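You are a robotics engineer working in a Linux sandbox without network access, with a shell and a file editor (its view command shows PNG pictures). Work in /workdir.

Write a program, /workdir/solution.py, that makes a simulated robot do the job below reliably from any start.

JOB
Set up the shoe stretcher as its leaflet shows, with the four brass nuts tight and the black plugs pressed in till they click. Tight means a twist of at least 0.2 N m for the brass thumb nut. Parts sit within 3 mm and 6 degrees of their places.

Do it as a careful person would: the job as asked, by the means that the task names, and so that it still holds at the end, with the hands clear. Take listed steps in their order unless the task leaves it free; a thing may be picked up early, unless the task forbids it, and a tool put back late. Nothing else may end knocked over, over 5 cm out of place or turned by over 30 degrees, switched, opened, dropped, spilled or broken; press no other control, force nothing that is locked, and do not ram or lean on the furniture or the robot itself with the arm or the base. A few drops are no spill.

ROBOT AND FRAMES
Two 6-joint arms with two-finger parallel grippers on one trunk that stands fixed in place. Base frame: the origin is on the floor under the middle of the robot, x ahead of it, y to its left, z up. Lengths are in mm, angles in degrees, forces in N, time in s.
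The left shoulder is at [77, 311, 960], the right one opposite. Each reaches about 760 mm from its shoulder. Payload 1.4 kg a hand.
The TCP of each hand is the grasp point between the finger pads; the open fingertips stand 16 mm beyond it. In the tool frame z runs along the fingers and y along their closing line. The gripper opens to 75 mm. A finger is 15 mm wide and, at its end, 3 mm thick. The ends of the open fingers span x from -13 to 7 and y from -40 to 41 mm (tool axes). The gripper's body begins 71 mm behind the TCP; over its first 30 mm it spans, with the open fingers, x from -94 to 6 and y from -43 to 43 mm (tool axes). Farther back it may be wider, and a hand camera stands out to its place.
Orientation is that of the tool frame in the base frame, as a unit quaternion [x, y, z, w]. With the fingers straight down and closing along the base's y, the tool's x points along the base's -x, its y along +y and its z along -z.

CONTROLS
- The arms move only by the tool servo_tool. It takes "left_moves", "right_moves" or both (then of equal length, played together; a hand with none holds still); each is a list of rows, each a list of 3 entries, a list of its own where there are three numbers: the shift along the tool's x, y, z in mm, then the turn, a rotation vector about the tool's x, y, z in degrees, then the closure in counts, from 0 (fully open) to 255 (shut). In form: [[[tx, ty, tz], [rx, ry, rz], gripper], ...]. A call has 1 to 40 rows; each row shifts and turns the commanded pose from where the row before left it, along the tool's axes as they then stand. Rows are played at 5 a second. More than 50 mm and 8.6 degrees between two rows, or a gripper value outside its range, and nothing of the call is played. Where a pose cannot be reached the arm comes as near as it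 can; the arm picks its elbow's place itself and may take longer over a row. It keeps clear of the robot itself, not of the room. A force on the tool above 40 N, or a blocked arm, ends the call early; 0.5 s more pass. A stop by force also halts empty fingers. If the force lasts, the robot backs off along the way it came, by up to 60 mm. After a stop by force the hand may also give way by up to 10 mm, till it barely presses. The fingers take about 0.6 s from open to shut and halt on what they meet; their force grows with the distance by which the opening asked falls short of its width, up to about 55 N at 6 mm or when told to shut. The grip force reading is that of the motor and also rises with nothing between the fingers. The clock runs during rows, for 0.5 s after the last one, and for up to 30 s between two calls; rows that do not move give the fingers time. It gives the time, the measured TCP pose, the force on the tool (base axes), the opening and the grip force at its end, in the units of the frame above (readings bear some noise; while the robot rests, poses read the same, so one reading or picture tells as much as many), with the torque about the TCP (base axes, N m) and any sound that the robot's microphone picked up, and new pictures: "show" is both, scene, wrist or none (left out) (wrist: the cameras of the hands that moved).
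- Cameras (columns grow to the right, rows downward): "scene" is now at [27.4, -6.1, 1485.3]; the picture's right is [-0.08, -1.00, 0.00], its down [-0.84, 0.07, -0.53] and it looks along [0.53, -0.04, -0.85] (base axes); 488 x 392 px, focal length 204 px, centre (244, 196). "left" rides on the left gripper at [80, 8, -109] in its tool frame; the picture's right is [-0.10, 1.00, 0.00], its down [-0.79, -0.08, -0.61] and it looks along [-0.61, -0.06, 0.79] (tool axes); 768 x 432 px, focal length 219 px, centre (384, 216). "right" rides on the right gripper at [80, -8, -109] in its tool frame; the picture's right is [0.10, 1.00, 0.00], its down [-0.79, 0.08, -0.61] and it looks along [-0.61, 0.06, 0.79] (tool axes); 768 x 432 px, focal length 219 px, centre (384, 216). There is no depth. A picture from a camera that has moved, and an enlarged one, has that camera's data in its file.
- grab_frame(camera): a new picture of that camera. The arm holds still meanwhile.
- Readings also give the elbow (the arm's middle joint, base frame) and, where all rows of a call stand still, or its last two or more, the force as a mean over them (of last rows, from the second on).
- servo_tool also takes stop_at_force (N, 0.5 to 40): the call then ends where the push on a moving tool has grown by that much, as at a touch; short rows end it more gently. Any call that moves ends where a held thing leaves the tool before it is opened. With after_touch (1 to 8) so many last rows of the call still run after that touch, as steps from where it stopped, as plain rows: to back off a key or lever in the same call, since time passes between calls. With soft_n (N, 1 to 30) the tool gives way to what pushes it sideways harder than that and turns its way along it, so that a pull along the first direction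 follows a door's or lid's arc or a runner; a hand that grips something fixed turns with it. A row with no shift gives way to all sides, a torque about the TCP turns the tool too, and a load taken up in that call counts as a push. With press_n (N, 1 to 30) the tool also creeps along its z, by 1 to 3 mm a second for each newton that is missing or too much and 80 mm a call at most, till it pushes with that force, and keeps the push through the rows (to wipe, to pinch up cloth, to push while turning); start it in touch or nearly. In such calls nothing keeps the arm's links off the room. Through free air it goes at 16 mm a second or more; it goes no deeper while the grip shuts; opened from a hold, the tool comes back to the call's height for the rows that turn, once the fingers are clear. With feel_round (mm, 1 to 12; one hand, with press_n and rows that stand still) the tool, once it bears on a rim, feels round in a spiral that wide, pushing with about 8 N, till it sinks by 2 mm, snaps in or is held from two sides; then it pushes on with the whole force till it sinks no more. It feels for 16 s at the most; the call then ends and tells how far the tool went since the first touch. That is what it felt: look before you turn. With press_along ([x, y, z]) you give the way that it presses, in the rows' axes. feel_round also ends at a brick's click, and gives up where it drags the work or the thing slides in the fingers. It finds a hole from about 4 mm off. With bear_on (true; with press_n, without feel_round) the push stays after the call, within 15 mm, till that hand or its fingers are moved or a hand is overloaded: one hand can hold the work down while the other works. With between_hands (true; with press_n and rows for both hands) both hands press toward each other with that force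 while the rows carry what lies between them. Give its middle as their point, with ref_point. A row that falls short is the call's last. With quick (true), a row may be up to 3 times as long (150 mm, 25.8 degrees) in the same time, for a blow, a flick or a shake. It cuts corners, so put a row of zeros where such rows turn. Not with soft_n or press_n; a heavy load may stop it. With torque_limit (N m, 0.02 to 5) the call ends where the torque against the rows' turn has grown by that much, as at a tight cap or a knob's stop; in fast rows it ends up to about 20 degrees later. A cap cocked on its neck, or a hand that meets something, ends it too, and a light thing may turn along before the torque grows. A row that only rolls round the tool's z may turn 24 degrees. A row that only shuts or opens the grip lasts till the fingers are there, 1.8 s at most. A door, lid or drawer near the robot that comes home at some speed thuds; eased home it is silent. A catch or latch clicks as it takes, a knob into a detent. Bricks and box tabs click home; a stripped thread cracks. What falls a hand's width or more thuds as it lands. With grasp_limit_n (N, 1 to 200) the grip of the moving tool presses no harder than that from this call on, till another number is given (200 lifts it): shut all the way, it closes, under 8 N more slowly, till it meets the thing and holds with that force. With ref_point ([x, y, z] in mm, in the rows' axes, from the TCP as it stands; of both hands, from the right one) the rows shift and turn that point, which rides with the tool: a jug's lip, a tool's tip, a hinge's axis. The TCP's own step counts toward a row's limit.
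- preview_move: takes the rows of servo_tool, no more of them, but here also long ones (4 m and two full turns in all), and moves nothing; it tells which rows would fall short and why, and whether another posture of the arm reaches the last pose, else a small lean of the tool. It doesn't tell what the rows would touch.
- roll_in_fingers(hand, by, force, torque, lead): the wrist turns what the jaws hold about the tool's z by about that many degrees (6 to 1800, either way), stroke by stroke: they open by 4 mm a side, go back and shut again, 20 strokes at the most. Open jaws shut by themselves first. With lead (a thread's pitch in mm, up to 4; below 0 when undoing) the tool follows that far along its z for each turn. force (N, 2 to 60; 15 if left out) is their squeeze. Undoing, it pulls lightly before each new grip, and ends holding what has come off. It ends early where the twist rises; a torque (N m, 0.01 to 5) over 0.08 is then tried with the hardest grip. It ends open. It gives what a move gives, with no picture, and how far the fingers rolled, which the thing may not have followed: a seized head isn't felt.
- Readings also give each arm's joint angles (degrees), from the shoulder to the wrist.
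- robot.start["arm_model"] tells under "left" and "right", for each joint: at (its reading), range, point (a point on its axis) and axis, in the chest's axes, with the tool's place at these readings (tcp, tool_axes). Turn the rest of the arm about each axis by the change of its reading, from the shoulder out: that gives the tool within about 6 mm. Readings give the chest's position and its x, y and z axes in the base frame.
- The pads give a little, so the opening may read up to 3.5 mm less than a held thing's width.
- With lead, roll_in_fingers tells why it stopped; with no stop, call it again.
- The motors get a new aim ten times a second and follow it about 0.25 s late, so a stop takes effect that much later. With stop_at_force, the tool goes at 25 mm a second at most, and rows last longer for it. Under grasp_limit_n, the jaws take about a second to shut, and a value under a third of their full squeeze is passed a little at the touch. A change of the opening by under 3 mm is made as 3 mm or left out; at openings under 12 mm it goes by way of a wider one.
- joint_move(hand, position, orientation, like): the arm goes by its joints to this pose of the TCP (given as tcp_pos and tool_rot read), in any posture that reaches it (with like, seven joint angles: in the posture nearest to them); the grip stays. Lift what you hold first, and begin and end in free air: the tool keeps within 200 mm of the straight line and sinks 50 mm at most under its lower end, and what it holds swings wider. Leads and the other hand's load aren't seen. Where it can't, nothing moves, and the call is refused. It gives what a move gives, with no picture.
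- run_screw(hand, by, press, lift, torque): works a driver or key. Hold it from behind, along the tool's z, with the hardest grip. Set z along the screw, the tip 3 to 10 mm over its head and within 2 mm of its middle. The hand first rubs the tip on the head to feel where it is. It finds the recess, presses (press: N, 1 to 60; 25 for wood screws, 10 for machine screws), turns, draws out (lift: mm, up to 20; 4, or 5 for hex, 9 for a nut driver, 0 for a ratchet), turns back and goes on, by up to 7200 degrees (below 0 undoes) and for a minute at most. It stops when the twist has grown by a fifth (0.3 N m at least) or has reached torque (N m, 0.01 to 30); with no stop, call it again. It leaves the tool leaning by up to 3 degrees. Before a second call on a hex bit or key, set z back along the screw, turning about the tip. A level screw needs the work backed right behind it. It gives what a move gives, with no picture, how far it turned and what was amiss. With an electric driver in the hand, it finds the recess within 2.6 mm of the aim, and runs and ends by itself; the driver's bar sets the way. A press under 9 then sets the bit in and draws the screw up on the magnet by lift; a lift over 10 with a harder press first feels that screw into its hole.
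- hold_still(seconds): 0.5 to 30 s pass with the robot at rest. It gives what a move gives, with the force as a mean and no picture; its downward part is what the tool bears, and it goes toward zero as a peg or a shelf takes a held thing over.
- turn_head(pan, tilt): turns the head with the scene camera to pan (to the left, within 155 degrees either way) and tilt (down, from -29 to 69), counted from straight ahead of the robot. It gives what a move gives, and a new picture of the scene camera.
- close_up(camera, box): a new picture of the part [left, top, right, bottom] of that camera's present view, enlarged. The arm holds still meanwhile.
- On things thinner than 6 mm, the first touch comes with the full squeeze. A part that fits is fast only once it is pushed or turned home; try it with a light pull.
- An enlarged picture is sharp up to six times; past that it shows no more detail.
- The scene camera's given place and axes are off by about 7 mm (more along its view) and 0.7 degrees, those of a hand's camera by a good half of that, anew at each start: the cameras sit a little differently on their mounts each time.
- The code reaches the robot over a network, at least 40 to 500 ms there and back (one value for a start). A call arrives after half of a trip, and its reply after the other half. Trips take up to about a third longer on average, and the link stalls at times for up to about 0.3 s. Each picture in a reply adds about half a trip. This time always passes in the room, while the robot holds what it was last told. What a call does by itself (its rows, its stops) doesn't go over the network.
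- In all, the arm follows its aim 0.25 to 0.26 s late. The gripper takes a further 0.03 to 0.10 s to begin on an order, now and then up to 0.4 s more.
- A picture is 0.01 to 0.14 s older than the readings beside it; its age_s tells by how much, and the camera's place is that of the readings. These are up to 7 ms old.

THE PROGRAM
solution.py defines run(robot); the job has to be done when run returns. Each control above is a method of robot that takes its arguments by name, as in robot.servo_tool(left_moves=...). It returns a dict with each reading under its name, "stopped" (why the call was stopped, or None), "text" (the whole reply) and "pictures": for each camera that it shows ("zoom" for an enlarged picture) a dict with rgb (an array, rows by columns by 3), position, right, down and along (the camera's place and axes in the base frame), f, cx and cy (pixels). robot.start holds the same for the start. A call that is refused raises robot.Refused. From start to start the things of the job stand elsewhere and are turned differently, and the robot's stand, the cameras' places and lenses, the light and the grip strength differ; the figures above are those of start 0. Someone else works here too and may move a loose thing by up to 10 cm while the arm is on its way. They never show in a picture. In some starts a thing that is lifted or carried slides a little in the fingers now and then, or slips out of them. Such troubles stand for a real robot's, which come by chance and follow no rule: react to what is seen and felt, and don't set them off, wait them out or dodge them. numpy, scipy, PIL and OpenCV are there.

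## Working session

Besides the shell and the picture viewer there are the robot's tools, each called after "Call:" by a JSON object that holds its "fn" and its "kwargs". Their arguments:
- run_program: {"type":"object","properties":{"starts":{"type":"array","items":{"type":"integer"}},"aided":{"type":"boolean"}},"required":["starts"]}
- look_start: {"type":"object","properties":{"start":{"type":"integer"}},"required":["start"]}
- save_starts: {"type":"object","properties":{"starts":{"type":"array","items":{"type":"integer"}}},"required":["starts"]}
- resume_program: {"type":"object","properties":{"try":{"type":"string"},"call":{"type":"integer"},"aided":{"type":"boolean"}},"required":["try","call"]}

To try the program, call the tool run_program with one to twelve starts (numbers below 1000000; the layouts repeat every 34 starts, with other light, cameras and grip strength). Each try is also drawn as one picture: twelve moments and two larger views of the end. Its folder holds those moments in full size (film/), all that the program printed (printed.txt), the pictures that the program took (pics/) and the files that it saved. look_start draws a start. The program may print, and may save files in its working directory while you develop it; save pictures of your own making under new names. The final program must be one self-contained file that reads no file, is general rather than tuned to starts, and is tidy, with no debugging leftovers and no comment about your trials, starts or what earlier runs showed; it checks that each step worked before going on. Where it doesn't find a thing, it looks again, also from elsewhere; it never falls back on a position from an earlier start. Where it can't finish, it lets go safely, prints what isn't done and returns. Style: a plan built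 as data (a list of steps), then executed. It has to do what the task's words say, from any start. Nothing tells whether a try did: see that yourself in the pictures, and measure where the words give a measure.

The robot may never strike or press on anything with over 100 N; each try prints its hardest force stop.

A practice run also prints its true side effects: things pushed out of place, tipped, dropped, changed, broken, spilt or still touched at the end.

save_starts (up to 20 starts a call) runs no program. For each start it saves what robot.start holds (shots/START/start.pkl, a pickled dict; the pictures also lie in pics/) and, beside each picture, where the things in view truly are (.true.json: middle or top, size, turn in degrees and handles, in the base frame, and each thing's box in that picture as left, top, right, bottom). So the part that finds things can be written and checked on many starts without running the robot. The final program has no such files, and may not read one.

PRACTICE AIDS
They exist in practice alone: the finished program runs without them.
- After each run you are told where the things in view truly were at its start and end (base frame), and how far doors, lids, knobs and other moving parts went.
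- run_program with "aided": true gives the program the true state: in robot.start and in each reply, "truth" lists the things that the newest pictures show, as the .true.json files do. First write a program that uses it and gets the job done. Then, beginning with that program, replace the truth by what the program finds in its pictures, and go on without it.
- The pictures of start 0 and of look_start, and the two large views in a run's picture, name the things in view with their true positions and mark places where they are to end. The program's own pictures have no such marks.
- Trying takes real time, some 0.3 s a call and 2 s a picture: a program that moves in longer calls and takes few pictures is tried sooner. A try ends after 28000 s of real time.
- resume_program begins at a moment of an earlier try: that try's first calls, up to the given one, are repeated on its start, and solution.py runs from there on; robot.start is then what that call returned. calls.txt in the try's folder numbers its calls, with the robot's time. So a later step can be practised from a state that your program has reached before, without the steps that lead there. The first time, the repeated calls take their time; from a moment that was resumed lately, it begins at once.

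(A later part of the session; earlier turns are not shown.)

```bash
cd /workdir; cat src/d_arm.py; cat src/z_plan.py
```

```text
# ---------------------------------------------------------------- the arms

SIDES = {"left": -1, "right": 1}
LOWEST = np.array([-148, -88, 29, -88, 2, -118.])
HIGHEST = np.array([173, 118, 165, 88, 178, 118.])
PARKED = np.array([-60, -10, 105, 75, 90, 0.])
UPPER_ARM, FOREARM, ELBOW_OFFSET, WRIST, TCP = 264., 245., 60., 74., (44., 0., 166.4)
STIFFNESS = np.radians([80, 80, 80, 10, 10, 10])
MASSES = ((1, (0, 0, 130), 1.4), (2, (-50, 0, 125), 1.), (3, (0, 0, 50), .45), (4, (0, 0, 30), .4),
          (5, (0, 0, 70), .7))


class Trouble(Exception):
    """Something did not go as planned."""


def links(sign, q):
    """The frames of the six links and of the tool, in the robot's base frame."""
    steps = (shift(60, -300 * sign, 960) @ turn("z", sign * q[..., 0]), shift(x=20) @ turn("y", q[..., 1]),
             shift(z=UPPER_ARM) @ turn("y", q[..., 2]), shift(-ELBOW_OFFSET, 0, FOREARM) @ turn("y", q[..., 3]),
             shift(z=WRIST) @ turn("x", sign * (q[..., 4] - 90)), turn("z", sign * q[..., 5]), shift(*TCP))
    frames = [steps[0]]
    for step in steps[1:]:
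        frames.append(frames[-1] @ step)
    return frames


def angles(sign, tool):
    """The joint angles for a tool pose in the robot's base frame; NaN beyond reach."""
    wrist = (tool @ shift(*np.negative(TCP)))[..., :3, 3] - (60, -300 * sign, 960)
    swing = np.degrees(np.arctan2(wrist[..., 1], wrist[..., 0]))
    local = turn("z", -swing) @ tool
    aside = -np.degrees(np.arcsin(np.clip(local[..., 1, 2], -1, 1)))
    pitch = np.arctan2(local[..., 0, 2], local[..., 2, 2]) % (2 * np.pi)
    out = np.hypot(wrist[..., 0], wrist[..., 1]) - 20 - WRIST * np.sin(pitch)
    up = wrist[..., 2] - WRIST * np.cos(pitch)
    fore = np.hypot(FOREARM, ELBOW_OFFSET)
    cosine = (out ** 2 + up ** 2 - UPPER_ARM ** 2 - fore ** 2) / (2 * UPPER_ARM * fore)
    bend = np.arccos(np.where(np.abs(cosine) <= 1, cosine, np.nan))
    shoulder = np.degrees(np.arctan2(out, up) - np.arctan2(fore * np.sin(bend), UPPER_ARM + fore * np.cos(bend)))
    elbow = np.degrees(bend + np.arctan2(ELBOW_OFFSET, FOREARM))
    roll = heading(turn("x", -aside) @ turn("y", -np.degrees(pitch)) @ local)
    return np.stack([sign * swing, shoulder, elbow, np.degrees(pitch) - shoulder - elbow, 90 + sign * aside,
                     sign * roll], -1)


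def joint_axes(sign, frames):
    return [factor * link[..., :3, k] for link, k, factor in zip(frames, (2, 1, 1, 1, 0, 2), (sign, 1, 1, 1, sign, sign))]


def gravity(sign, q):
    """The torque (N m) of the arm's weight on each joint."""
    frames = links(sign, q)
    axes, torque = joint_axes(sign, frames), np.zeros(q.shape)
    for k, centre, mass in MASSES:
        place = (frames[k] @ np.append(centre, 1))[..., :3]
        for j in range(1, k + 1):
            arm = place - frames[j][..., :3, 3]
            torque[..., j] += mass * 9.81e-3 * (arm[..., 0] * axes[j][..., 1] - arm[..., 1] * axes[j][..., 0])
    return torque


def within(q, margin=3.):
    return ((q > LOWEST + margin) & (q < HIGHEST - margin)).all(-1)


def hand_pose(yaw, tilt):
    """Fingers down and closing across the heading yaw, leaning by tilt so that they point along it."""
    return turn("z", yaw) @ turn("y", 180 - np.asarray(tilt, float))


class Calibration:
    """Where a hand and its camera truly are for given joint readings, learnt from views of the plate.

    The unknowns: each joint's offset, sag under load and play, the camera's mount, and the arm's base.
    The arm is set up so that its offsets leave the hand's home place as read, which ties the base to them."""

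    USUAL = np.r_[0, .2, -.5, 0, 0, 0, 0, .04, .06, .42, .55, 0, -.14, -.06, -.02, -.06, -.13, -.09,
                  0, 0, 0, -.15, 0, 0, 1, 0, -1, 0, -.85, 0]
    DOUBT = spread(.5, .7, .6, 3.5, 1.5, 2.5, .001, .03, .05, .15, .3, .001, *[.04] * 6,
                   3, 3, 3.5, .3, .35, .35, 10, 10, 2.5, .35, .5, 1)
    WOBBLE = spread(.45, .45, .45, .1, .1, .1)

    def __init__(self, sign, base):
        self.sign, self.base = sign, base
        self.mount = frame(np.array([[.0998 * sign, -.7882, -.6073], [.995, .0791 * sign, .0609 * sign],
                                     [0, -.6103, .7922]]), (80, -7.8 * sign, -109.4))
        self.mount = twist(untwist(self.mount))
        self.tie = np.array([(0, -4.9 * sign, 0), (.5, 0, 1), (4.5, 0, 1.6), (4.15, 0, -.7), (0, 2.3 * sign, 0), (0, -.7 * sign, 0)])
        self.values, self.doubt = self.USUAL.copy(), self.DOUBT.copy()
        self.views, self.finger_views = [], []

    def tool(self, q, play, load=None, values=None):
        v = self.values if values is None else values
        load = gravity(self.sign, q) if load is None else load
        true = q + v[..., :6] + v[..., 6:12] * load + v[..., 12:18] * play
        return self.robot(v) @ links(self.sign, true)[6]

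    def robot(self, values=None):
        v, shoulder = self.values if values is None else values, shift(60, -300 * self.sign, 960)
        return self.base @ shoulder @ shift(*np.moveaxis(v[..., :6] @ self.tie, -1, 0)) @ twist(v[..., 24:30]) @ inv(shoulder)

    def frames(self, q):
        true = q + self.values[:6] + self.values[6:12] * gravity(self.sign, q)
        return [self.robot() @ link for link in links(self.sign, true)]

    def camera(self, values=None):
        return self.mount @ twist((self.values if values is None else values)[..., 18:24])

    def joints(self, tool, play=0.):
        v = self.values
        true = angles(self.sign, inv(self.robot()) @ tool)
        return true - v[:6] - v[6:12] * gravity(self.sign, true - v[:6]) - v[12:18] * play

    def varied(self):
        return self.values + np.vstack([np.zeros(30), .01 * np.eye(30)])

    def camera_doubt(self, q, play):
        """The covariance of the camera's pose, in its own frame."""
        cameras = self.tool(q, play, values=self.varied()) @ self.camera(self.varied())
        slope = untwist(inv(cameras[0]) @ cameras[1:]).T / .01
        return slope @ self.doubt @ slope.T + carried(self.WOBBLE, self.mount)

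    def learn(self, q, play, fit):
        """Takes in a fit of the plate."""
        wobble = carried(self.WOBBLE, self.mount @ fit.pose)
        told = np.linalg.inv(np.linalg.inv(fit.told + 1e-6 * np.eye(6)) + wobble)
        self.views.append((q, play.copy(), gravity(self.sign, q), fit.pose, np.linalg.cholesky(told).T))
        self.solve()

    def learn_fingers(self, fit):
        """Takes in a fit of the hand's own fingertips."""
        told = np.linalg.inv(np.linalg.inv(fit.told + 1e-6 * np.eye(6)) + spread(.3, .2, .3, .3, .3, .3))
        self.finger_views.append((fit.pose, np.linalg.cholesky(told).T))
        self.solve()

    def solve(self):
        prior = np.linalg.inv(self.DOUBT)
        for _ in range(3):
            varied, misses = self.varied()[:, None], []
            if self.views:
                q, play, load, pose, root = (np.array(column) for column in zip(*self.views))
                miss = untwist(self.tool(q, play, load, varied) @ self.camera(varied) @ pose)
                misses.append((root @ miss[..., None])[..., 0])
            if self.finger_views:
                pose, root = (np.array(column) for column in zip(*self.finger_views))
                misses.append((root @ untwist(self.camera(varied) @ pose)[..., None])[..., 0])
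            miss = np.concatenate(misses, 1)
            slope = ((miss[1:] - miss[0]) / .01).reshape(30, -1).T
            trust = np.repeat(1 / (1 + (miss[0] ** 2).sum(1) / 30), 6)
            self.doubt = np.linalg.inv(prior + slope.T @ (trust[:, None] * slope))
            self.values = self.values - self.doubt @ (slope.T @ (trust * miss[0].ravel()) + prior @ (self.values - self.USUAL))


def lag(sign, q, way):
    """How far a joint's command must lead it to move it that way against its friction."""
    load = gravity(sign, q)
    return way * (np.array([.28, .6, .8, 1.1, 1., .78]) + (0, .11, 0, .1, .1, 0) * np.abs(load)) - (0, .03, 0, 0, 0, 0) * load


class Arm:
    """One arm: its readings, its commanded pose, moves that allow for its friction, and tool poses that have failed."""

    def __init__(self, link, name):
        self.link, self.name, self.sign = link, name, SIDES[name]
        self.q, self.play, self.grip, self.white = None, np.zeros(6), 0, None
        self.calibration, self.bias, self.misses = Calibration(self.sign, np.eye(4)), np.zeros(3), 0
        self.shunned = []

    def read(self, reply):
        self.measured = frame(Rotation.from_quat(reply[self.name + "_tool_rot"]).as_matrix(), reply[self.name + "_tcp_pos"])
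        coarse = np.delete(np.array(reply[self.name + "_joint angles"], float), 2)
        tools = links(self.sign, coarse + np.vstack([np.zeros(6), .01 * np.eye(6)]))[6]
        scale = 1 / np.array([.1, .1, .1, .035, .035, .035])
        slope = (untwist(inv(tools[0]) @ tools[1:]) * scale).T / .01
        miss = untwist(inv(tools[0]) @ self.measured) * scale
        q = coarse + np.linalg.solve(slope.T @ slope + np.eye(6) / .03 ** 2, slope.T @ miss)
        if self.q is None:
            self.command = self.measured
        else:
            self.play = np.clip(self.play + (q - self.q) / .12, -1, 1)
        self.q, self.gap = q, reply[self.name + "_finger_gap"]
        self.force = np.array(reply.get(self.name + "_mean force", reply[self.name + "_force"]))
        self.torque = np.array(reply[self.name + "_ft_torque"])

    def tool(self):
        return self.calibration.tool(self.q, self.play)

    def camera(self):
        return self.tool() @ self.calibration.camera()

    def shoulder(self):
        return self.calibration.frames(self.q)[0][:3, 3]

    def correct(self, miss):
        """Learns by how much the hand misses its aims at the place where it is."""
        self.misses += 1
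        self.bias = np.clip(self.bias + np.clip(miss, -4, 4) * max(1 / (self.misses + .8), .3), -7, 7)

    def send(self, commands, grip=None, rest=2, **options):
        """Plays commanded joint angles, one row each; the reason if the robot stopped."""
        if not np.isfinite(commands).all():
            raise Trouble("the place is out of reach")
        self.grip = self.grip if grip is None else grip
        poses = list(links(self.sign, np.array(commands))[6]) if len(commands) else []
        rows = []
        for pose in poses:
            step = untwist(inv(self.command) @ pose)
            n = int(max(np.linalg.norm(step[:3]) / 45, np.linalg.norm(step[3:]) / 8)) + 1
            for k in range(n, 0, -1):
                step = untwist(inv(self.command) @ pose) / k
                rows.append([step[:3].tolist(), step[3:].tolist(), self.grip])
                self.command = self.command @ twist(step)
        rows += [[[0, 0, 0], [0, 0, 0], self.grip]] * rest
        for first in range(0, len(rows), 40):
            reply = self.link.call("servo_tool", **{self.name + "_moves": rows[first:first + 40]}, **options)
            if reply["stopped"] or any("out of reach" in key for key in reply):
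                for arm in self.link.arms.values():
                    arm.relax()
                if reply["stopped"] or first + 40 < len(poses):
                    return reply["stopped"] or "the arm fell short"
        return None

    def relax(self):
        """Makes the pose where the hand stands the commanded one."""
        self.command = self.measured
        try:
            self.link.call("joint_move", hand=self.name, position=self.command[:3, 3].tolist(),
                           orientation=Rotation.from_matrix(self.command[:3, :3]).as_quat().tolist())
        except self.link.robot.Refused:
            pass

    def yielding(self, q, point, force, torque=(0, 0, 0)):
        """How far the commands must lead the soft joints for the hand to exert this wrench at a world point."""
        frames, robot = links(self.sign, q), inv(self.calibration.base)
        point, force, torque = at(robot, point), robot[:3, :3] @ force, robot[:3, :3] @ torque
        return np.stack([(axis * (np.cross(point - link[..., :3, 3], force) / 1000 + torque)).sum(-1)
                         for link, axis in zip(frames, joint_axes(self.sign, frames))], -1) / STIFFNESS

    def lead(self, path):
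        """The commands that take the joints along a path of joint angles."""
        where, way, ways = self.q.copy(), np.zeros(6), []
        for q in path:
            moves = np.abs(q - where) > (.04, .04, .05, .1, .1, .2)
            way = np.where(moves, np.sign(q - where), way)
            where = np.where(moves, q, where)
            ways.append(way)
        return path + lag(self.sign, path, np.array(ways))

    def swing_path(self, start, end, step=30.):
        tools = links(self.sign, start + np.linspace(0, 1, 9)[:, None] * (end - start))[6]
        moves = untwist(inv(tools[:-1]) @ tools[1:])
        length = np.maximum(np.linalg.norm(moves[:, :3], axis=1), 5 * np.linalg.norm(moves[:, 3:], axis=1)).sum()
        return start + np.linspace(0, 1, int(length / step) + 2)[1:, None] * (end - start)

    def line_path(self, start, end, step):
        move = untwist(inv(start) @ end)
        n = int(max(np.linalg.norm(move[:3]), 3 * np.linalg.norm(move[3:])) / step) + 1
        poses = start @ twist(np.linspace(0, 1, n + 1)[:, None] * move)
        path = self.calibration.joints(poses)
        return self.calibration.joints(poses[1:], np.clip(self.play + (path[1:] - path[0]) / .12, -1, 1))

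    def swing(self, q, **options):
        return self.send(self.lead(self.swing_path(self.q, q)), **options)

    def line(self, end, step=8., **options):
        return self.send(self.lead(self.line_path(self.tool(), end, step)), **options)

    def set_grip(self, gap, **options):
        return self.send([], int(round(np.clip(255 * (1 - gap / 75), 0, 255))), **{"rest": 4} | options)

    def look(self, points=None):
        """A picture of the hand's camera, enlarged to the given world points."""
        if points is None:
            return View(self.link.call("grab_frame", camera=self.name)["pictures"][self.name], self.white)
        return self.link.zoom(self.name, at(inv(self.camera()), points), self.white)


class Link:
    """The robot, with every reply passed on to the arms."""

    def __init__(self, robot):
        self.robot, self.heard = robot, []
        self.lenses = {name: View(picture, np.ones(3)) for name, picture in robot.start["pictures"].items()}
        self.arms = {name: Arm(self, name) for name in SIDES}
        for arm in self.arms.values():
            arm.read(robot.start)

    def call(self, control, **arguments):
        reply = getattr(self.robot, control)(**arguments)
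        self.heard += [reply["heard"]] if "heard" in reply else []
        if "left_tcp_pos" in reply:
            for arm in self.arms.values():
                arm.read(reply)
        return reply

    def zoom(self, camera, points, white):
        """A picture enlarged to points given in the camera's frame."""
        lens = self.lenses[camera]
        pixels = np.clip(lens.pixels(points), 0, lens.size)
        half = lens.size * np.clip((np.ptp(pixels, axis=0) / lens.size).max(), 1 / 6, 1) / 2
        middle = np.clip((pixels.min(0) + pixels.max(0)) / 2, half, lens.size - half)
        corners = [int(round(v)) for v in (*(middle - half), *(middle + half))]
        return View(self.call("close_up", camera=camera, box=corners)["pictures"]["zoom"], white)

    def overview(self, points):
        """One large picture of the head's camera, joined from enlargements, that shows the points (base frame)."""
        picture = self.call("grab_frame", camera="scene")["pictures"]["scene"]
        lens, zoom = View(picture), 5
        pixels = np.clip(lens.pixels(at(inv(lens.given), points)), 0, lens.size)
        tile = lens.size // zoom
        count = np.minimum(np.ceil(np.ptp(pixels, axis=0) / (tile - 1)), zoom).astype(int)
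        size = count * (tile - 1) + 1
        corner = np.clip((pixels.min(0) + pixels.max(0) - size) / 2, 0, lens.size - size).astype(int)
        whole = dict(picture, rgb=np.zeros((*(size[::-1] * zoom), 3), np.uint8), f=lens.f * zoom,
                     cx=(picture["cx"] - corner[0]) * zoom, cy=(picture["cy"] - corner[1]) * zoom)
        for place in np.ndindex(*count):
            first = corner + place * (tile - 1)
            part = self.call("close_up", camera="scene", box=[*first.tolist(), *(first + tile).tolist()])["pictures"]["zoom"]
            k = whole["f"] / part["f"]
            move = [[k, 0, whole["cx"] - .5 - k * (part["cx"] - .5)], [0, k, whole["cy"] - .5 - k * (part["cy"] - .5)]]
            same = picture["rgb"][first[1]:first[1] + tile[1], first[0]:first[0] + tile[0]]
            cv2.warpAffine(cv2.convertScaleAbs(part["rgb"], alpha=same.mean() / part["rgb"].mean()), np.array(move),
                           whole["rgb"].shape[1::-1], whole["rgb"], cv2.INTER_LINEAR, cv2.BORDER_TRANSPARENT)
        return whole


# ---------------------------------------------------------------- the job

Step = namedtuple("Step", "title action arguments")
BOTH = (("left", 1), ("right", -1))


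def both(action, kind, x, y, z, title):
    """The same step for the left and the right stretcher."""
    return [Step(f"{title} ({side} stretcher)", action, (kind.format(side), shift(x, sign * y, z))) for side, sign in BOTH]


def in_turn(*lists):
    return [step for steps in zip(*lists) for step in steps]


BLOCKS = [*both("slide_on", "instep block", INSTEP_POST, STRETCHER, 26, "fit the instep block"),
          *both("slide_on", "heel block", HEEL_POST, STRETCHER, 12, "fit the heel block")]
PLAN = [
    Step("find the plate and the parts", "survey", ()),
    *(Step(f"calibrate the {side} hand", "calibrate", (side,)) for side, _ in BOTH),
    Step("look for hidden parts", "scan_front", ()),
    *both("slide_on", "heel riser", HEEL_POST, STRETCHER, 0, "fit the heel riser"),
    *both("slide_on", "wedge", INSTEP_POST, STRETCHER, 0, "fit the spreader wedge"),
    *both("slide_on", "{} inner toe", *INNER_PIN, 0, "fit the inner toe half"),
    *both("slide_on", "{} outer toe", *OUTER_PIN, 0, "fit the outer toe half"),
    *(step for half, x, y in (("inner", 64.2, 39.7), ("outer", 56.3, 95)) for step in in_turn(
        both("plug_in", "plug", x, y, 26, f"stand a plug in the {half} toe half"),
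        both("press_home", "plug", x, y, 26, f"press the {half} plug till it clicks"))),
    Step("move the nuts that the blocks would shut in", "make_room", ("nut", [step.arguments for step in BLOCKS])),
    *BLOCKS,
    *(step for post, x in (("instep", INSTEP_POST), ("heel", HEEL_POST)) for step in in_turn(
        both("slide_on", "nut", x, STRETCHER, 53.5, f"slip a nut over the {post} post"),
        both("tighten", "nut", x, STRETCHER, 46, f"tighten the {post} nut"))),
]


class Job(Hands):
    """Carries out steps, and gets the hands free again when one goes wrong."""

    ATTEMPTS = 12

    def do(self, step):
        for _ in range(self.ATTEMPTS):
            try:
                self.aim = None
                getattr(self, step.action)(*step.arguments)
                return True
            except (Trouble, self.link.robot.Refused) as trouble:
                print(f"{step.title}: {trouble}")
                note("TROUBLE", step.title, trouble)
                self.recover()
        return False

    def recover(self):
        """Notes the pose that has failed, lays down what is held and opens the fingers."""
        for _ in range(3):
            hold = self.hold
            if hold and hold.arm.gap < .5 * hold.width:
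                hold.part.pose, self.hold, self.aim = hold.pose(), None, None
                self.room.lose(hold.part)
            if self.aim:
                (arm, tool), self.aim = self.aim, None
                arm.shunned.append(tool)
            if self.hold:
                try:
                    self.set_down()
                    self.aim = None
                except (Trouble, self.link.robot.Refused) as trouble:
                    print(f"laying down the {hold.part.kind}: {trouble}")
        for arm in self.arms:
            if arm.grip == 255 and not self.hold:
                arm.set_grip(arm.gap + 12)

    def withdraw(self):
        for arm in self.arms:
            try:
                self.park(arm)
            except (Trouble, self.link.robot.Refused) as trouble:
                print(f"parking the {arm.name} arm: {trouble}")


def run(robot):
    job, steps = Job(robot), list(PLAN)
    while steps and job.do(steps[0]):
        steps.pop(0)
    job.withdraw()
    print("Not done: " + "; ".join(step.title for step in steps) if steps else "The shoe stretcher is set up.")
```

```bash
cd /workdir; cat src/g_plans.py
```

```text
# ---------------------------------------------------------------- planning grasps and ways

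ROOM_COST = np.array([np.inf, 14, 6, 3, 1.6, 1, .5, .25, .1, 0])
OPENINGS = ((15, .2), (11, .5), (8, 1), (5.5, 2.5))
REGRASP, QUARTER_TURN, HOVER = 2.5, 8., 40.
BITE = (-2, 0, 9)
TILTS, ROUGH_TILTS = np.arange(-30, 56, 5), (-28, -15, -5, 10, 25, 40, 50, 55)
# Where along a part its sides are gripped, and how far above its underside the fingertips end.
GRIPS = {"heel riser": ((14, 4, 28), (2.5,)), "heel block": ((14, 4, 28), (12, 19)), "instep block": ((10, 2), (3,)),
         "wedge": ((-8, 8), (9, 15)), "inner toe": ((62, 50, 74), (8, 13)), "outer toe": ((45, 56, 34), (8, 13))}


def square_holds(kind):
    """Firm holds on a resting part: x, y, the fingers' heading, their tilts, the tips' height, and a cost."""
    if kind == "nut":
        return [(x, 0, 0, TILTS, low, .4 * (x != 0) + .6 * (low > 4)) for x in (0, -4, 3) for low in (3.5, 6.5)]
    if kind == "plug":
        return [(-6, 0, 180, (-35, -33), 2.2, 0), (-1, 0, 0, (48, 52, 55), 2.2, .5)]
    xs, lows = GRIPS[kind.replace("left ", "").replace("right ", "")]
    solid = SHAPES[kind].solids[0]
    rim, found = solid.samples[(solid.samples[:, 2] < .1) & (np.abs(solid.along[:, 0]) > .7)], []
    for rank, x in enumerate(xs):
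        near = rim[np.abs(rim[:, 0] - x) < 7]
        slope, y = np.mean([np.polyfit(side[:, 0] - x, side[:, 1], 1) for side in (near[near[:, 1] > 0], near[near[:, 1] < 0])], 0)
        found += [(x, y, np.degrees(slope) + back, TILTS, low, .3 * rank + .4 * (low > lows[0]))
                  for back in (0, 180) for low in lows]
    if kind == "wedge":
        found += [(9.5, 0, yaw, TILTS, low, .4 * (low > lows[0]) - .5) for yaw in (90, 270) for low in lows]
    middle = SHAPES[kind].centre
    return [(x - middle[0], y - middle[1], *rest) for x, y, *rest in found]


def rough_holds(kind):
    """Holds that only serve to move a part to a better place: as above, and a sideways lean."""
    lowest = {"plug": 2.5, "nut": 3.5}.get(kind) or square_holds(kind)[0][4]
    ends = (0, -5) if kind == "plug" else (0, -5, 5) if kind == "nut" else (0, -7, 7, -14, 14)
    variants = [*product(ends, (0,), (0, 3.5)), *product((0,), (12, -12) if kind == "plug" else (12, -12, 24, -24), (0,))]
    yaws = {"nut": [0], "plug": range(0, 360, 15), "wedge": range(0, 360, 15), "instep block": range(0, 360, 15)}.get(
        kind, [back + skew for back in (0, 180) for skew in (-24, -12, 0, 12, 24)])
    for yaw, (ahead, aside, higher) in product(yaws, variants):
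        skew = min(abs(wrap(2 * yaw)) / 2, 12 + abs(wrap(4 * yaw)) / 4)
        cost = .3 + min(skew / 6, 3) + abs(aside) / 4 + abs(ahead) / 5 + higher / 3.5
        yield (*(ahead * turn("z", yaw)[:2, 0]), yaw, ROUGH_TILTS, lowest + higher, cost, aside)
    if "heel" in kind:
        yield from ((0, 0, yaw, TILTS, lowest, 7, 0) for yaw in (90, 270))


def turning_holds(points):
    """Holds on a part that lies the wrong way up, across wherever it is narrowest."""
    yaws, top = np.arange(0, 360, 5), points[:, 2].max()
    lengths, widths = np.ptp(at(turn("z", -yaws), points), axis=1).T[:2]
    narrow = (widths < ndimage.minimum_filter(widths, 5, mode="wrap") + .02) & (widths < 66)
    for yaw, length in zip(yaws[narrow], lengths[narrow]):
        for ahead, low in product((0, -.2, .2), {2.5, max(top / 2 - 5, 2.5), max(top - 14, 2.5)}):
            yield (*(ahead * min(length, 70) * turn("z", yaw)[:2, 0]), yaw, (-35, -25, -10, 10, 25, 40, 52), low, 3 * abs(ahead), 0)


class Grasps:
    """The poses of the tool in a part's frame that grip it as it lies; a firm one is square enough to fit the part with."""

    def __init__(self, kind, tip=np.eye(4)):
        lying, rows = RESTING[kind] @ tip, []
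        points = at(lying, SURFACES[kind])
        if lean(tip) > 1:
            holds = [(*hold, False) for hold in turning_holds(points)]
        else:
            holds = [(*hold, 0, True) for hold in square_holds(kind)] + [(*hold, False) for hold in rough_holds(kind)]
        for x, y, yaw, tilts, low, cost, aside, firm in holds:
            place = shift(x, y) @ turn("z", yaw)
            local = at(inv(place), points)
            across = local[np.abs(local[:, 0]) < 35, 1]
            width = np.ptp(across) + 10 * np.radians(abs(aside)) * (kind != "plug")
            for hand in turn("x", aside) @ hand_pose(0, np.array(tilts)):
                lowest = at(hand, box((-5, 6.5), (-width / 2 - 8, width / 2 + 8), (16,)))[:, 2].min()
                bite = at(hand, BITE)
                pose = place @ shift(-bite[0], (across.min() + across.max()) / 2 - bite[1], low - lowest) @ hand
                grasp = inv(lying) @ pose
                slips = lean(tip) > 1 and all(SHAPES[kind].solids[0].chord(pad, grasp[:3, 1]) < width - 5
                                              for pad in at(grasp, [(3, 0, 12), (-4, 0, 12)]))
                if at(pose, (0, 0, 16))[2] < points[:, 2].max() - 5:
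                    rows.append((grasp, width, cost + 15 * slips, firm))
        self.pose, self.width, self.cost, self.firm = (np.array(column) for column in zip(*rows))


SURFACES = {kind: np.vstack([np.vstack([solid.points, solid.samples[::3], solid.centre]) for solid in shape.solids])
            for kind, shape in SHAPES.items()}
GRASPS = {kind: Grasps(kind) for kind in NEEDED}


def catches(kind, seat):
    """The heights above its seat at which a part can catch on a pin or on the edge of a hole."""
    if kind == "plug":
        return [9.1]
    if "toe" in kind:
        return [PIN_TOP, PIN_TOP - 6]
    return [top - seat[2, 3] for top in (POST_TOP, 46, DOWEL_TOP)[:1 if kind == "nut" else 3]]


def spins(kind, seated):
    """The turns about its own axis that leave a part as it is, as far as a grasp goes."""
    return turn("z", np.arange(0, 360, 15. if seated else 10.) if kind == "nut" or kind == "plug" and seated else np.zeros(1))


def assess(arm, relief, tools, width, rise=HOVER):
    """What it costs to come straight down to each tool pose, and how wide the fingers should be there."""
    cost, gap = np.full(tools.shape[:-2], np.inf), np.zeros(tools.shape[:-2])
    q = arm.calibration.joints(tools)
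    ok = within(q) & (tools[..., 2, 2] < -.2)
    above = q.copy()
    above[ok] = arm.calibration.joints(shift(z=rise) @ tools[ok])
    ok &= within(above)
    width = np.broadcast_to(width, ok.shape)
    for k in np.array_split(np.argwhere(ok), ok.sum() // 1000 + 1):
        k = tuple(k.T)
        frames = arm.calibration.frames(q[k])
        body = ROOM_COST[body_room(arm, relief, frames)]
        reach = np.linalg.norm(finger_points(0.)[:, ::2], axis=1)
        gaps = np.minimum([width[k] + more for more, _ in OPENINGS], 75)
        fingers = [ROOM_COST[relief.room(at(frames[6], finger_points(wide)), 1 + reach / 50, ramp(reach, 40, 200))]
                   + extra + 3 * ramp(wide - width[k], more, 0) + np.where(wide < width[k] + 2, np.inf, 0)
                   for wide, (more, extra) in zip(gaps, OPENINGS)]
        limits = np.minimum(np.minimum(q[k], above[k]) - LOWEST, HIGHEST - np.maximum(q[k], above[k]))
        cramped = 2 * ramp(limits[:, 2:], 14, 3).max(1) + 3 * ramp(np.minimum(q[k], above[k])[:, 2], 50, 32)
        steep = (np.degrees(np.arccos(np.clip(-frames[6][:, 2, 2], -1, 1))) / 55) ** 2 + .3 * frames[6][:, 2, 0].clip(0)
        gap[k] = np.take_along_axis(gaps, np.argmin(fingers, 0)[None], 0)[0]
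        own = ROOM_COST[own_room(arm, q[k] + lag(arm.sign, q[k], np.tanh(2 * (q[k] - above[k]))), gap[k])]
        cost[k] = np.maximum(body + np.min(fingers, 0), own) + cramped + steep
    for failed in arm.shunned:
        like = (tools[..., :3, :3] * failed[:3, :3]).sum((-1, -2)) > 1 + 2 * np.cos(np.radians(20))
        cost += 3 * (like & (np.linalg.norm((tools - failed)[..., :3, 3], axis=-1) < 25))
    return cost, gap


def best_spin(arm, relief, kind, poses, grasps, widths, seated=False):
    """For each pose of a part and each grasp: the cost, the tool's pose and the opening."""
    tools = poses[:, None, None] @ spins(kind, seated)[:, None] @ grasps
    if seated:
        cost, gap = assess(arm, relief, shift(z=4 * (kind == "plug")) @ tools, widths, max(HOVER, catches(kind, poses[0])[0] + 25))
    else:
        cost, gap = assess(arm, relief, tools, widths)
    i, j = np.indices((len(poses), len(grasps)))
    k = cost.argmin(1)
    return cost[i, k, j], tools[i, k, j], gap[i, k, j]


def grip_costs(room, relief, part):
    """What it costs to take a part where it lies, by arm and grasp."""
    grasps = GRASPS[part.kind]
    return np.array([best_spin(arm, relief, part.kind, part.pose[None], inv(part.tip) @ grasps.pose, grasps.width)[0][0]
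                     for arm in room.arms]) + grasps.cost


class Route:
    """The cheapest way of a part to its goal: which hand takes it how, and where it may be set down on the way.

    The goal is a seat, or several places on the table. Reluctance is an added cost for each arm."""

    def __init__(self, room, relief, part, goal, reluctance=(0, 0)):
        kind, grasps = part.kind, GRASPS[part.kind]
        holds = inv(part.tip) @ grasps.pose

        def costs(poses, wanted, holds=grasps.pose, seated=False):
            """By arm, pose and grasp."""
            table = np.full((len(room.arms), len(poses), len(grasps.cost)), np.inf)
            for arm, row, k in zip(room.arms, table, np.broadcast_to(wanted, table.shape[::2])):
                if k.any():
                    row[:, k] = best_spin(arm, relief, kind, poses, holds[k], grasps.width[k], seated)[0]
            return table

        def cheapest(table, count):
            return np.isfinite(table) & (table <= np.sort(table, None)[count])

        def laying():
            return (costs(shift(z=3) @ self.stops, cheapest(take, 30), holds) + self.rest[:, None]).min(1, initial=np.inf)

        take = grip_costs(room, relief, part) + np.array(reluctance)[:, None]
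        if goal.ndim == 3:
            self.stops, self.rest = goal, costs(goal, grasps.firm & (grasps.cost < .3)).min((0, 2))
            total = take + laying()
        else:
            self.stops, self.rest = np.zeros((0, 4, 4)), np.zeros(0)
            fit = costs(goal[None], grasps.firm, seated=True)[:, 0] + grasps.cost
            total = take + (fit if lean(part.tip) < 1 else np.inf)
        if goal.ndim == 2 and total.min() > 3 + REGRASP and np.isfinite(take).any():
            stops = room.stops(relief, kind)
            rest = (costs(stops, cheapest(fit, 7)) + fit[:, None]).min((0, 2)) + REGRASP
            best = np.argsort(rest)[:40]
            self.stops, self.rest = stops[best], rest[best]
            total = np.minimum(total, take + laying())
            for stride, enough in ((len(stops) // 45 * 2 + 1, 6 + 2 * REGRASP), (1, 25)):
                if total.min() > enough:
                    k = np.r_[best[:15], np.arange(len(stops))[::stride]]
                    self.stops, self.rest = stops[k], rest[k]
                    legs = costs(self.stops, grasps.cost < .4)
                    for _ in range(2):
                        onward = (legs + self.rest[:, None]).min(1, keepdims=True, initial=np.inf)
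                        self.rest = np.minimum(self.rest, (legs + onward).min((0, 2)) + REGRASP)
                    total = np.minimum(total, take + laying())
        a, g = np.unravel_index(total.argmin(), total.shape)
        self.cost, self.arm, self.grasp, self.width = total[a, g], room.arms[a], holds[g], grasps.width[g]
        self.firm = grasps.firm[g] and lean(part.tip) < 1
        _, self.tool, self.gap = (x[0, 0] for x in best_spin(self.arm, relief, kind, part.pose[None], holds[g, None], self.width))


def releases(arm, kind, grasp, width):
    """With each of DOWNS pointing down: what it costs to let go of a part, and how high over the table it then is."""
    hand = at(grasp, np.vstack([finger_points(width + OPENINGS[2][0]), hand_points(arm)]))
    height = np.maximum((hand @ DOWNS.T).max(0) + 6 - (SHAPES[kind].points @ DOWNS.T).max(0), 3)
    aside, ahead = (DOWNS @ grasp[:3, 1:3]).T
    cost = QUARTER_TURN * LIES[kind].turns + (height + LIES[kind].drop) / 6 + 2 * np.abs(aside)
    return np.where(ahead > .3, cost, np.inf), height


class Turn:
    """The cheapest way to take a part that lies the wrong way up, so that it can be let go nearer to its proper side."""

    firm, stops, rest = False, (), 0.

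    def __init__(self, room, relief, part, reluctance):
        grasps = Grasps(part.kind, part.tip)
        tools = part.pose @ grasps.pose
        costs, gaps = np.swapaxes([assess(arm, relief, tools, grasps.width) for arm in room.arms], 0, 1)
        costs += grasps.cost + np.array(reluctance)[:, None]
        for g in np.flatnonzero(np.isfinite(costs).any(0)):
            costs[:, g] += releases(room.arms[0], part.kind, grasps.pose[g], grasps.width[g])[0].min() - QUARTER_TURN
        a, g = np.unravel_index(costs.argmin(), costs.shape)
        self.cost, self.arm, self.tool, self.gap = costs[a, g], room.arms[a], tools[g], gaps[a, g]
        self.grasp, self.width = grasps.pose[g], grasps.width[g]


def tips_on(point, tilts):
    """Tool poses that set the lowest edge of the shut fingertips on a point."""
    hands = hand_pose(np.arange(0, 360, 15.)[:, None], np.array(tilts, float)).reshape(-1, 4, 4)
    tips = at(hands, [(2, 0, 16)])[:, 0]
    tips[:, 2] = at(hands, [(-2.8, 0, 16), (5, 0, 16)])[..., 2].min(1)
    return shift(*(point - tips).T) @ hands


class Drag:
    """The cheapest way to slide a part toward a place where it can be gripped, with a finger over its edge or in a hole."""

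    COST, SHUT = 9., -3.
    WAYS = (turn("z", np.arange(0, 360, 15.))[:, None, :3, 0] * np.array([25, 45, 70, 100, 140, 190])[:, None]).reshape(-1, 3)

    def __init__(self, room, relief, part, reluctance=(0, 0)):
        self.cost, self.arm, self.gap = np.inf, room.arms[0], 0.
        contacts = [*self.over_edge(part), *self.in_holes(part)]
        tools, pulls, places, costs, strokes = (np.concatenate(column) for column in zip(*contacts))
        ways, grasps, levers = self.free_ways(room, relief, part), GRASPS[part.kind], places - part.middle()
        k = grasps.cost < (4 if part.kind == "plug" else .5)
        ends = shift(*ways.T) @ part.pose @ inv(part.tip)
        onward = np.min([(best_spin(arm, relief, part.kind, ends, grasps.pose[k], grasps.width[k])[0] + grasps.cost[k]).min(1)
                         for arm in room.arms], 0) + np.linalg.norm(ways, axis=1) / 40 + self.COST
        for arm, added in zip(room.arms, reluctance):
            first = assess(arm, relief, tools, self.SHUT, 25)[0] + costs
            for rest, way in sorted(zip(onward + added, ways), key=lambda pair: pair[0]):
                askew = 1 - pulls @ unit(way)
                askew = np.where(askew < .2, 10 * askew + np.abs(np.cross(levers, unit(way))[:, 2]) / 5, np.inf)
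                easy = np.argsort(first + askew)[:12]
                if rest + (first + askew).min() < self.cost:
                    path = shift(*np.linspace(0 * way, way, 9).T)[:, None] @ tools[easy]
                    cost = rest + (askew + costs)[easy] + assess(arm, relief, path, self.SHUT, 25)[0].max(0)
                    if cost.min() < self.cost:
                        best = easy[cost.argmin()]
                        self.cost, self.arm, self.tool = cost.min(), arm, tools[best]
                        self.way = unit(way) * min(np.linalg.norm(way), strokes[best])

    @staticmethod
    def over_edge(part):
        """Tool poses with a finger's back on the part; how each pulls, where it touches, its cost and its longest stroke.

        A flat finger only rolls a plug, and must stop before its tip gets over it."""
        points = at(part.pose, SURFACES[part.kind])
        for side, (x, y, z) in product((1, -1), ((-4, 5.3, 4), (-1, 3.7, 11))):
            hands = hand_pose(np.arange(0, 360, 7.5)[:, None], np.arange(14, 72, 4.)).reshape(-1, 4, 4) @ turn("z", 90 * side)
            faces = at(hands, [(0, -.98 * side, .19)])[:, 0]
            depth = faces @ points.T
            touching = ramp(depth - depth.min(1, keepdims=True), 2.5, 0)
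            touched = touching @ points / touching.sum(1, keepdims=True)
            touched += faces * (depth.min(1) - (touched * faces).sum(1))[:, None]
            flat = ramp(180 - lean(hands), 55, 70)
            strokes = np.where((flat > .3) & (part.kind == "plug"), 2 * (17 - z), np.inf)
            yield shift(*touched.T) @ hands @ shift(-x, y * side, -z), unit(faces * (1, 1, 0)), touched, 4 * flat + (z - 4) / 2, strokes

    @staticmethod
    def in_holes(part):
        """The same with a corner of the fingertips in one of the part's holes."""
        tips = finger_points(0.)[finger_points(0.)[:, 2] > 14]
        for (x, y, radius), roll in product(part.shape.holes, (0, 35, -35, 65, -65)):
            if radius > 4 and not part.tumbled():
                hands = hand_pose(np.arange(0, 360, 7.5)[:, None], np.arange(28, 66, 6.)).reshape(-1, 4, 4) @ turn("z", roll)
                corners = at(hands, tips)
                corners = corners[np.arange(len(hands)), corners[..., 2].argmin(1)]
                mouth, pulls = at(part.pose, (x, y, part.shape.top(x) - 1)), -unit(hands[:, :3, 2] * (1, 1, 0))
                foot = ((at(part.pose, part.shape.points) - mouth) @ pulls.T).max(0)
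                yield shift(*(mouth - corners).T) @ hands, pulls, mouth + 0 * pulls, 2 + 3 * ramp(foot, 25, 8), 70 + 0 * foot

    def free_ways(self, room, relief, part):
        points = at(part.pose, SURFACES[part.kind])
        points = points - 2 * unit(points - part.middle()) + np.linspace(0, 1, 12)[:, None, None, None] * self.WAYS[:, None]
        overlaps = (relief.heights.ravel()[relief.cells(points)] > 10 * TABLE + 20).sum(-1)
        safe = room.inside(part.middle() + self.WAYS) >= min(room.inside(part.middle()) - 4, 40)
        return self.WAYS[(overlaps <= overlaps[0]).all(0) & (overlaps[-1] == 0) & safe]


def best_move(room, relief, part, goal, reluctance=(0, 0)):
    route = Turn(room, relief, part, reluctance) if part.tumbled() else Route(room, relief, part, goal, reluctance)
    if route.cost < Drag.COST + 4 + 4 * (part.kind == "plug") or rise(part.kind, part.pose @ inv(part.tip)) > 1:
        return route
    return min(route, Drag(room, relief, part, reluctance), key=lambda move: move.cost)


def in_the_way(room, part, seat, cost):
    """The loose parts without which a part could be brought to its seat for clearly less than this cost."""
    def distance(other):
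        return np.linalg.norm(other.middle() - part.middle()) - other.shape.radius

    def cost_without(others):
        return best_move(room, room.relief(part, *others), part, seat).cost

    near = [other for kind in NEEDED for other in room.loose(kind) if other is not part and distance(other) < 200]
    least = cost_without(near)
    if not least < cost - 6:
        return []
    for other in sorted(near, key=distance, reverse=True):
        if len(near) > 1 and cost_without(set(near) - {other}) < least + 2.5:
            near.remove(other)
    return near


def hand_room(arm, relief, q, gap, held):
    """The margins that the hand, and the points that it holds, keep on their way at these joint angles."""
    frames = arm.calibration.frames(q)
    fingers = relief.room(at(frames[6], np.vstack([finger_points(gap), held])), 3, 1)
    return np.where(within(q, 1), np.min([fingers, body_room(arm, relief, frames), own_room(arm, q, gap)], 0), -1)


def plan_way(arm, relief, end, gap, held):
    """Joint angles from where the arm stands to end: straight up, low over or round whatever is between, and straight down."""
    def climb(q):
        tool = arm.calibration.frames(q)[6]
        path = arm.calibration.joints(shift(z=np.arange(0, 170, 10.)) @ tool)
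        path += q - path[0] if within(path[0], -5) else 0
        path[0] = q
        room = np.minimum(hand_room(arm, relief, np.nan_to_num(path), gap, held), len(Relief.MARGINS))
        room[1:][np.cumsum(~within(path[1:], 1)) > 0] = -2
        return path[:room.argmax() + 1], max(room.max(), 0)

    def drawn_in(q, radius):
        tool = arm.calibration.frames(q)[6]
        inward = (arm.shoulder() - tool[:3, 3]) * (1, 1, 0)
        nearer = arm.calibration.joints(shift(*inward * max(1 - radius / np.linalg.norm(inward), 0)) @ tool)
        return nearer if within(nearer, 5) else q

    def cross(corners, spare):
        """The way through these corners, lifted by the shoulder where it has to be, and its greatest height."""
        lifts = np.arange(0, 60, 2.)[:, None] * (0, -1, 0, 0, 0, 0)
        path = np.vstack([corners[:1], *(arm.swing_path(a, b, 15) for a, b in zip(corners, corners[1:]))])
        way = np.arange(len(path))
        wanted = np.minimum(np.minimum(first + way // 2, last + way[::-1] // 2), len(Relief.MARGINS)) - spare
        clear = np.array([hand_room(arm, relief, q + lifts, gap, held) for q in path]) >= wanted[:, None]
        lift = np.where(clear.any(1), clear.argmax(1), np.inf)
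        lift = (lift[:, None] - np.maximum(np.abs(way[:, None] - way) - 1, 0)).max(0)
        if not (np.isfinite(lift).all() and clear[way, lift.astype(int)].all()):
            return None, np.inf
        path = path + lifts[lift.astype(int)]
        return path, arm.calibration.frames(path)[6][:, 2, 3].max()

    (up, first), (down, last) = climb(arm.q), climb(end)
    ends = np.array([up[-1], down[-1]])
    low = max(arm.calibration.frames(ends)[6][:, 2, 3].max() + 20, 125)
    detours = [[], *([drawn_in(q, radius) for q in ends] for radius in (500, 420, 340)), [np.r_[q[0], PARKED[1:4], q[4:]] for q in ends]]
    for spare in (0, 2, 4, 9):
        over, least = None, np.inf
        for detour in detours:
            path, height = cross(np.array([ends[0], *detour, ends[1]]), spare) if least > low else (None, np.inf)
            if height < least - 15:
                over, least = path, height
        if over is not None:
            return np.vstack([up[1:][::-2][::-1], arm.swing_path(up[-1], over[0]), over[1:][::-2][::-1],
                              arm.swing_path(over[-1], down[-1]), down[:-1][::2][::-1]])
    raise Trouble("no way for the hand was found")
```

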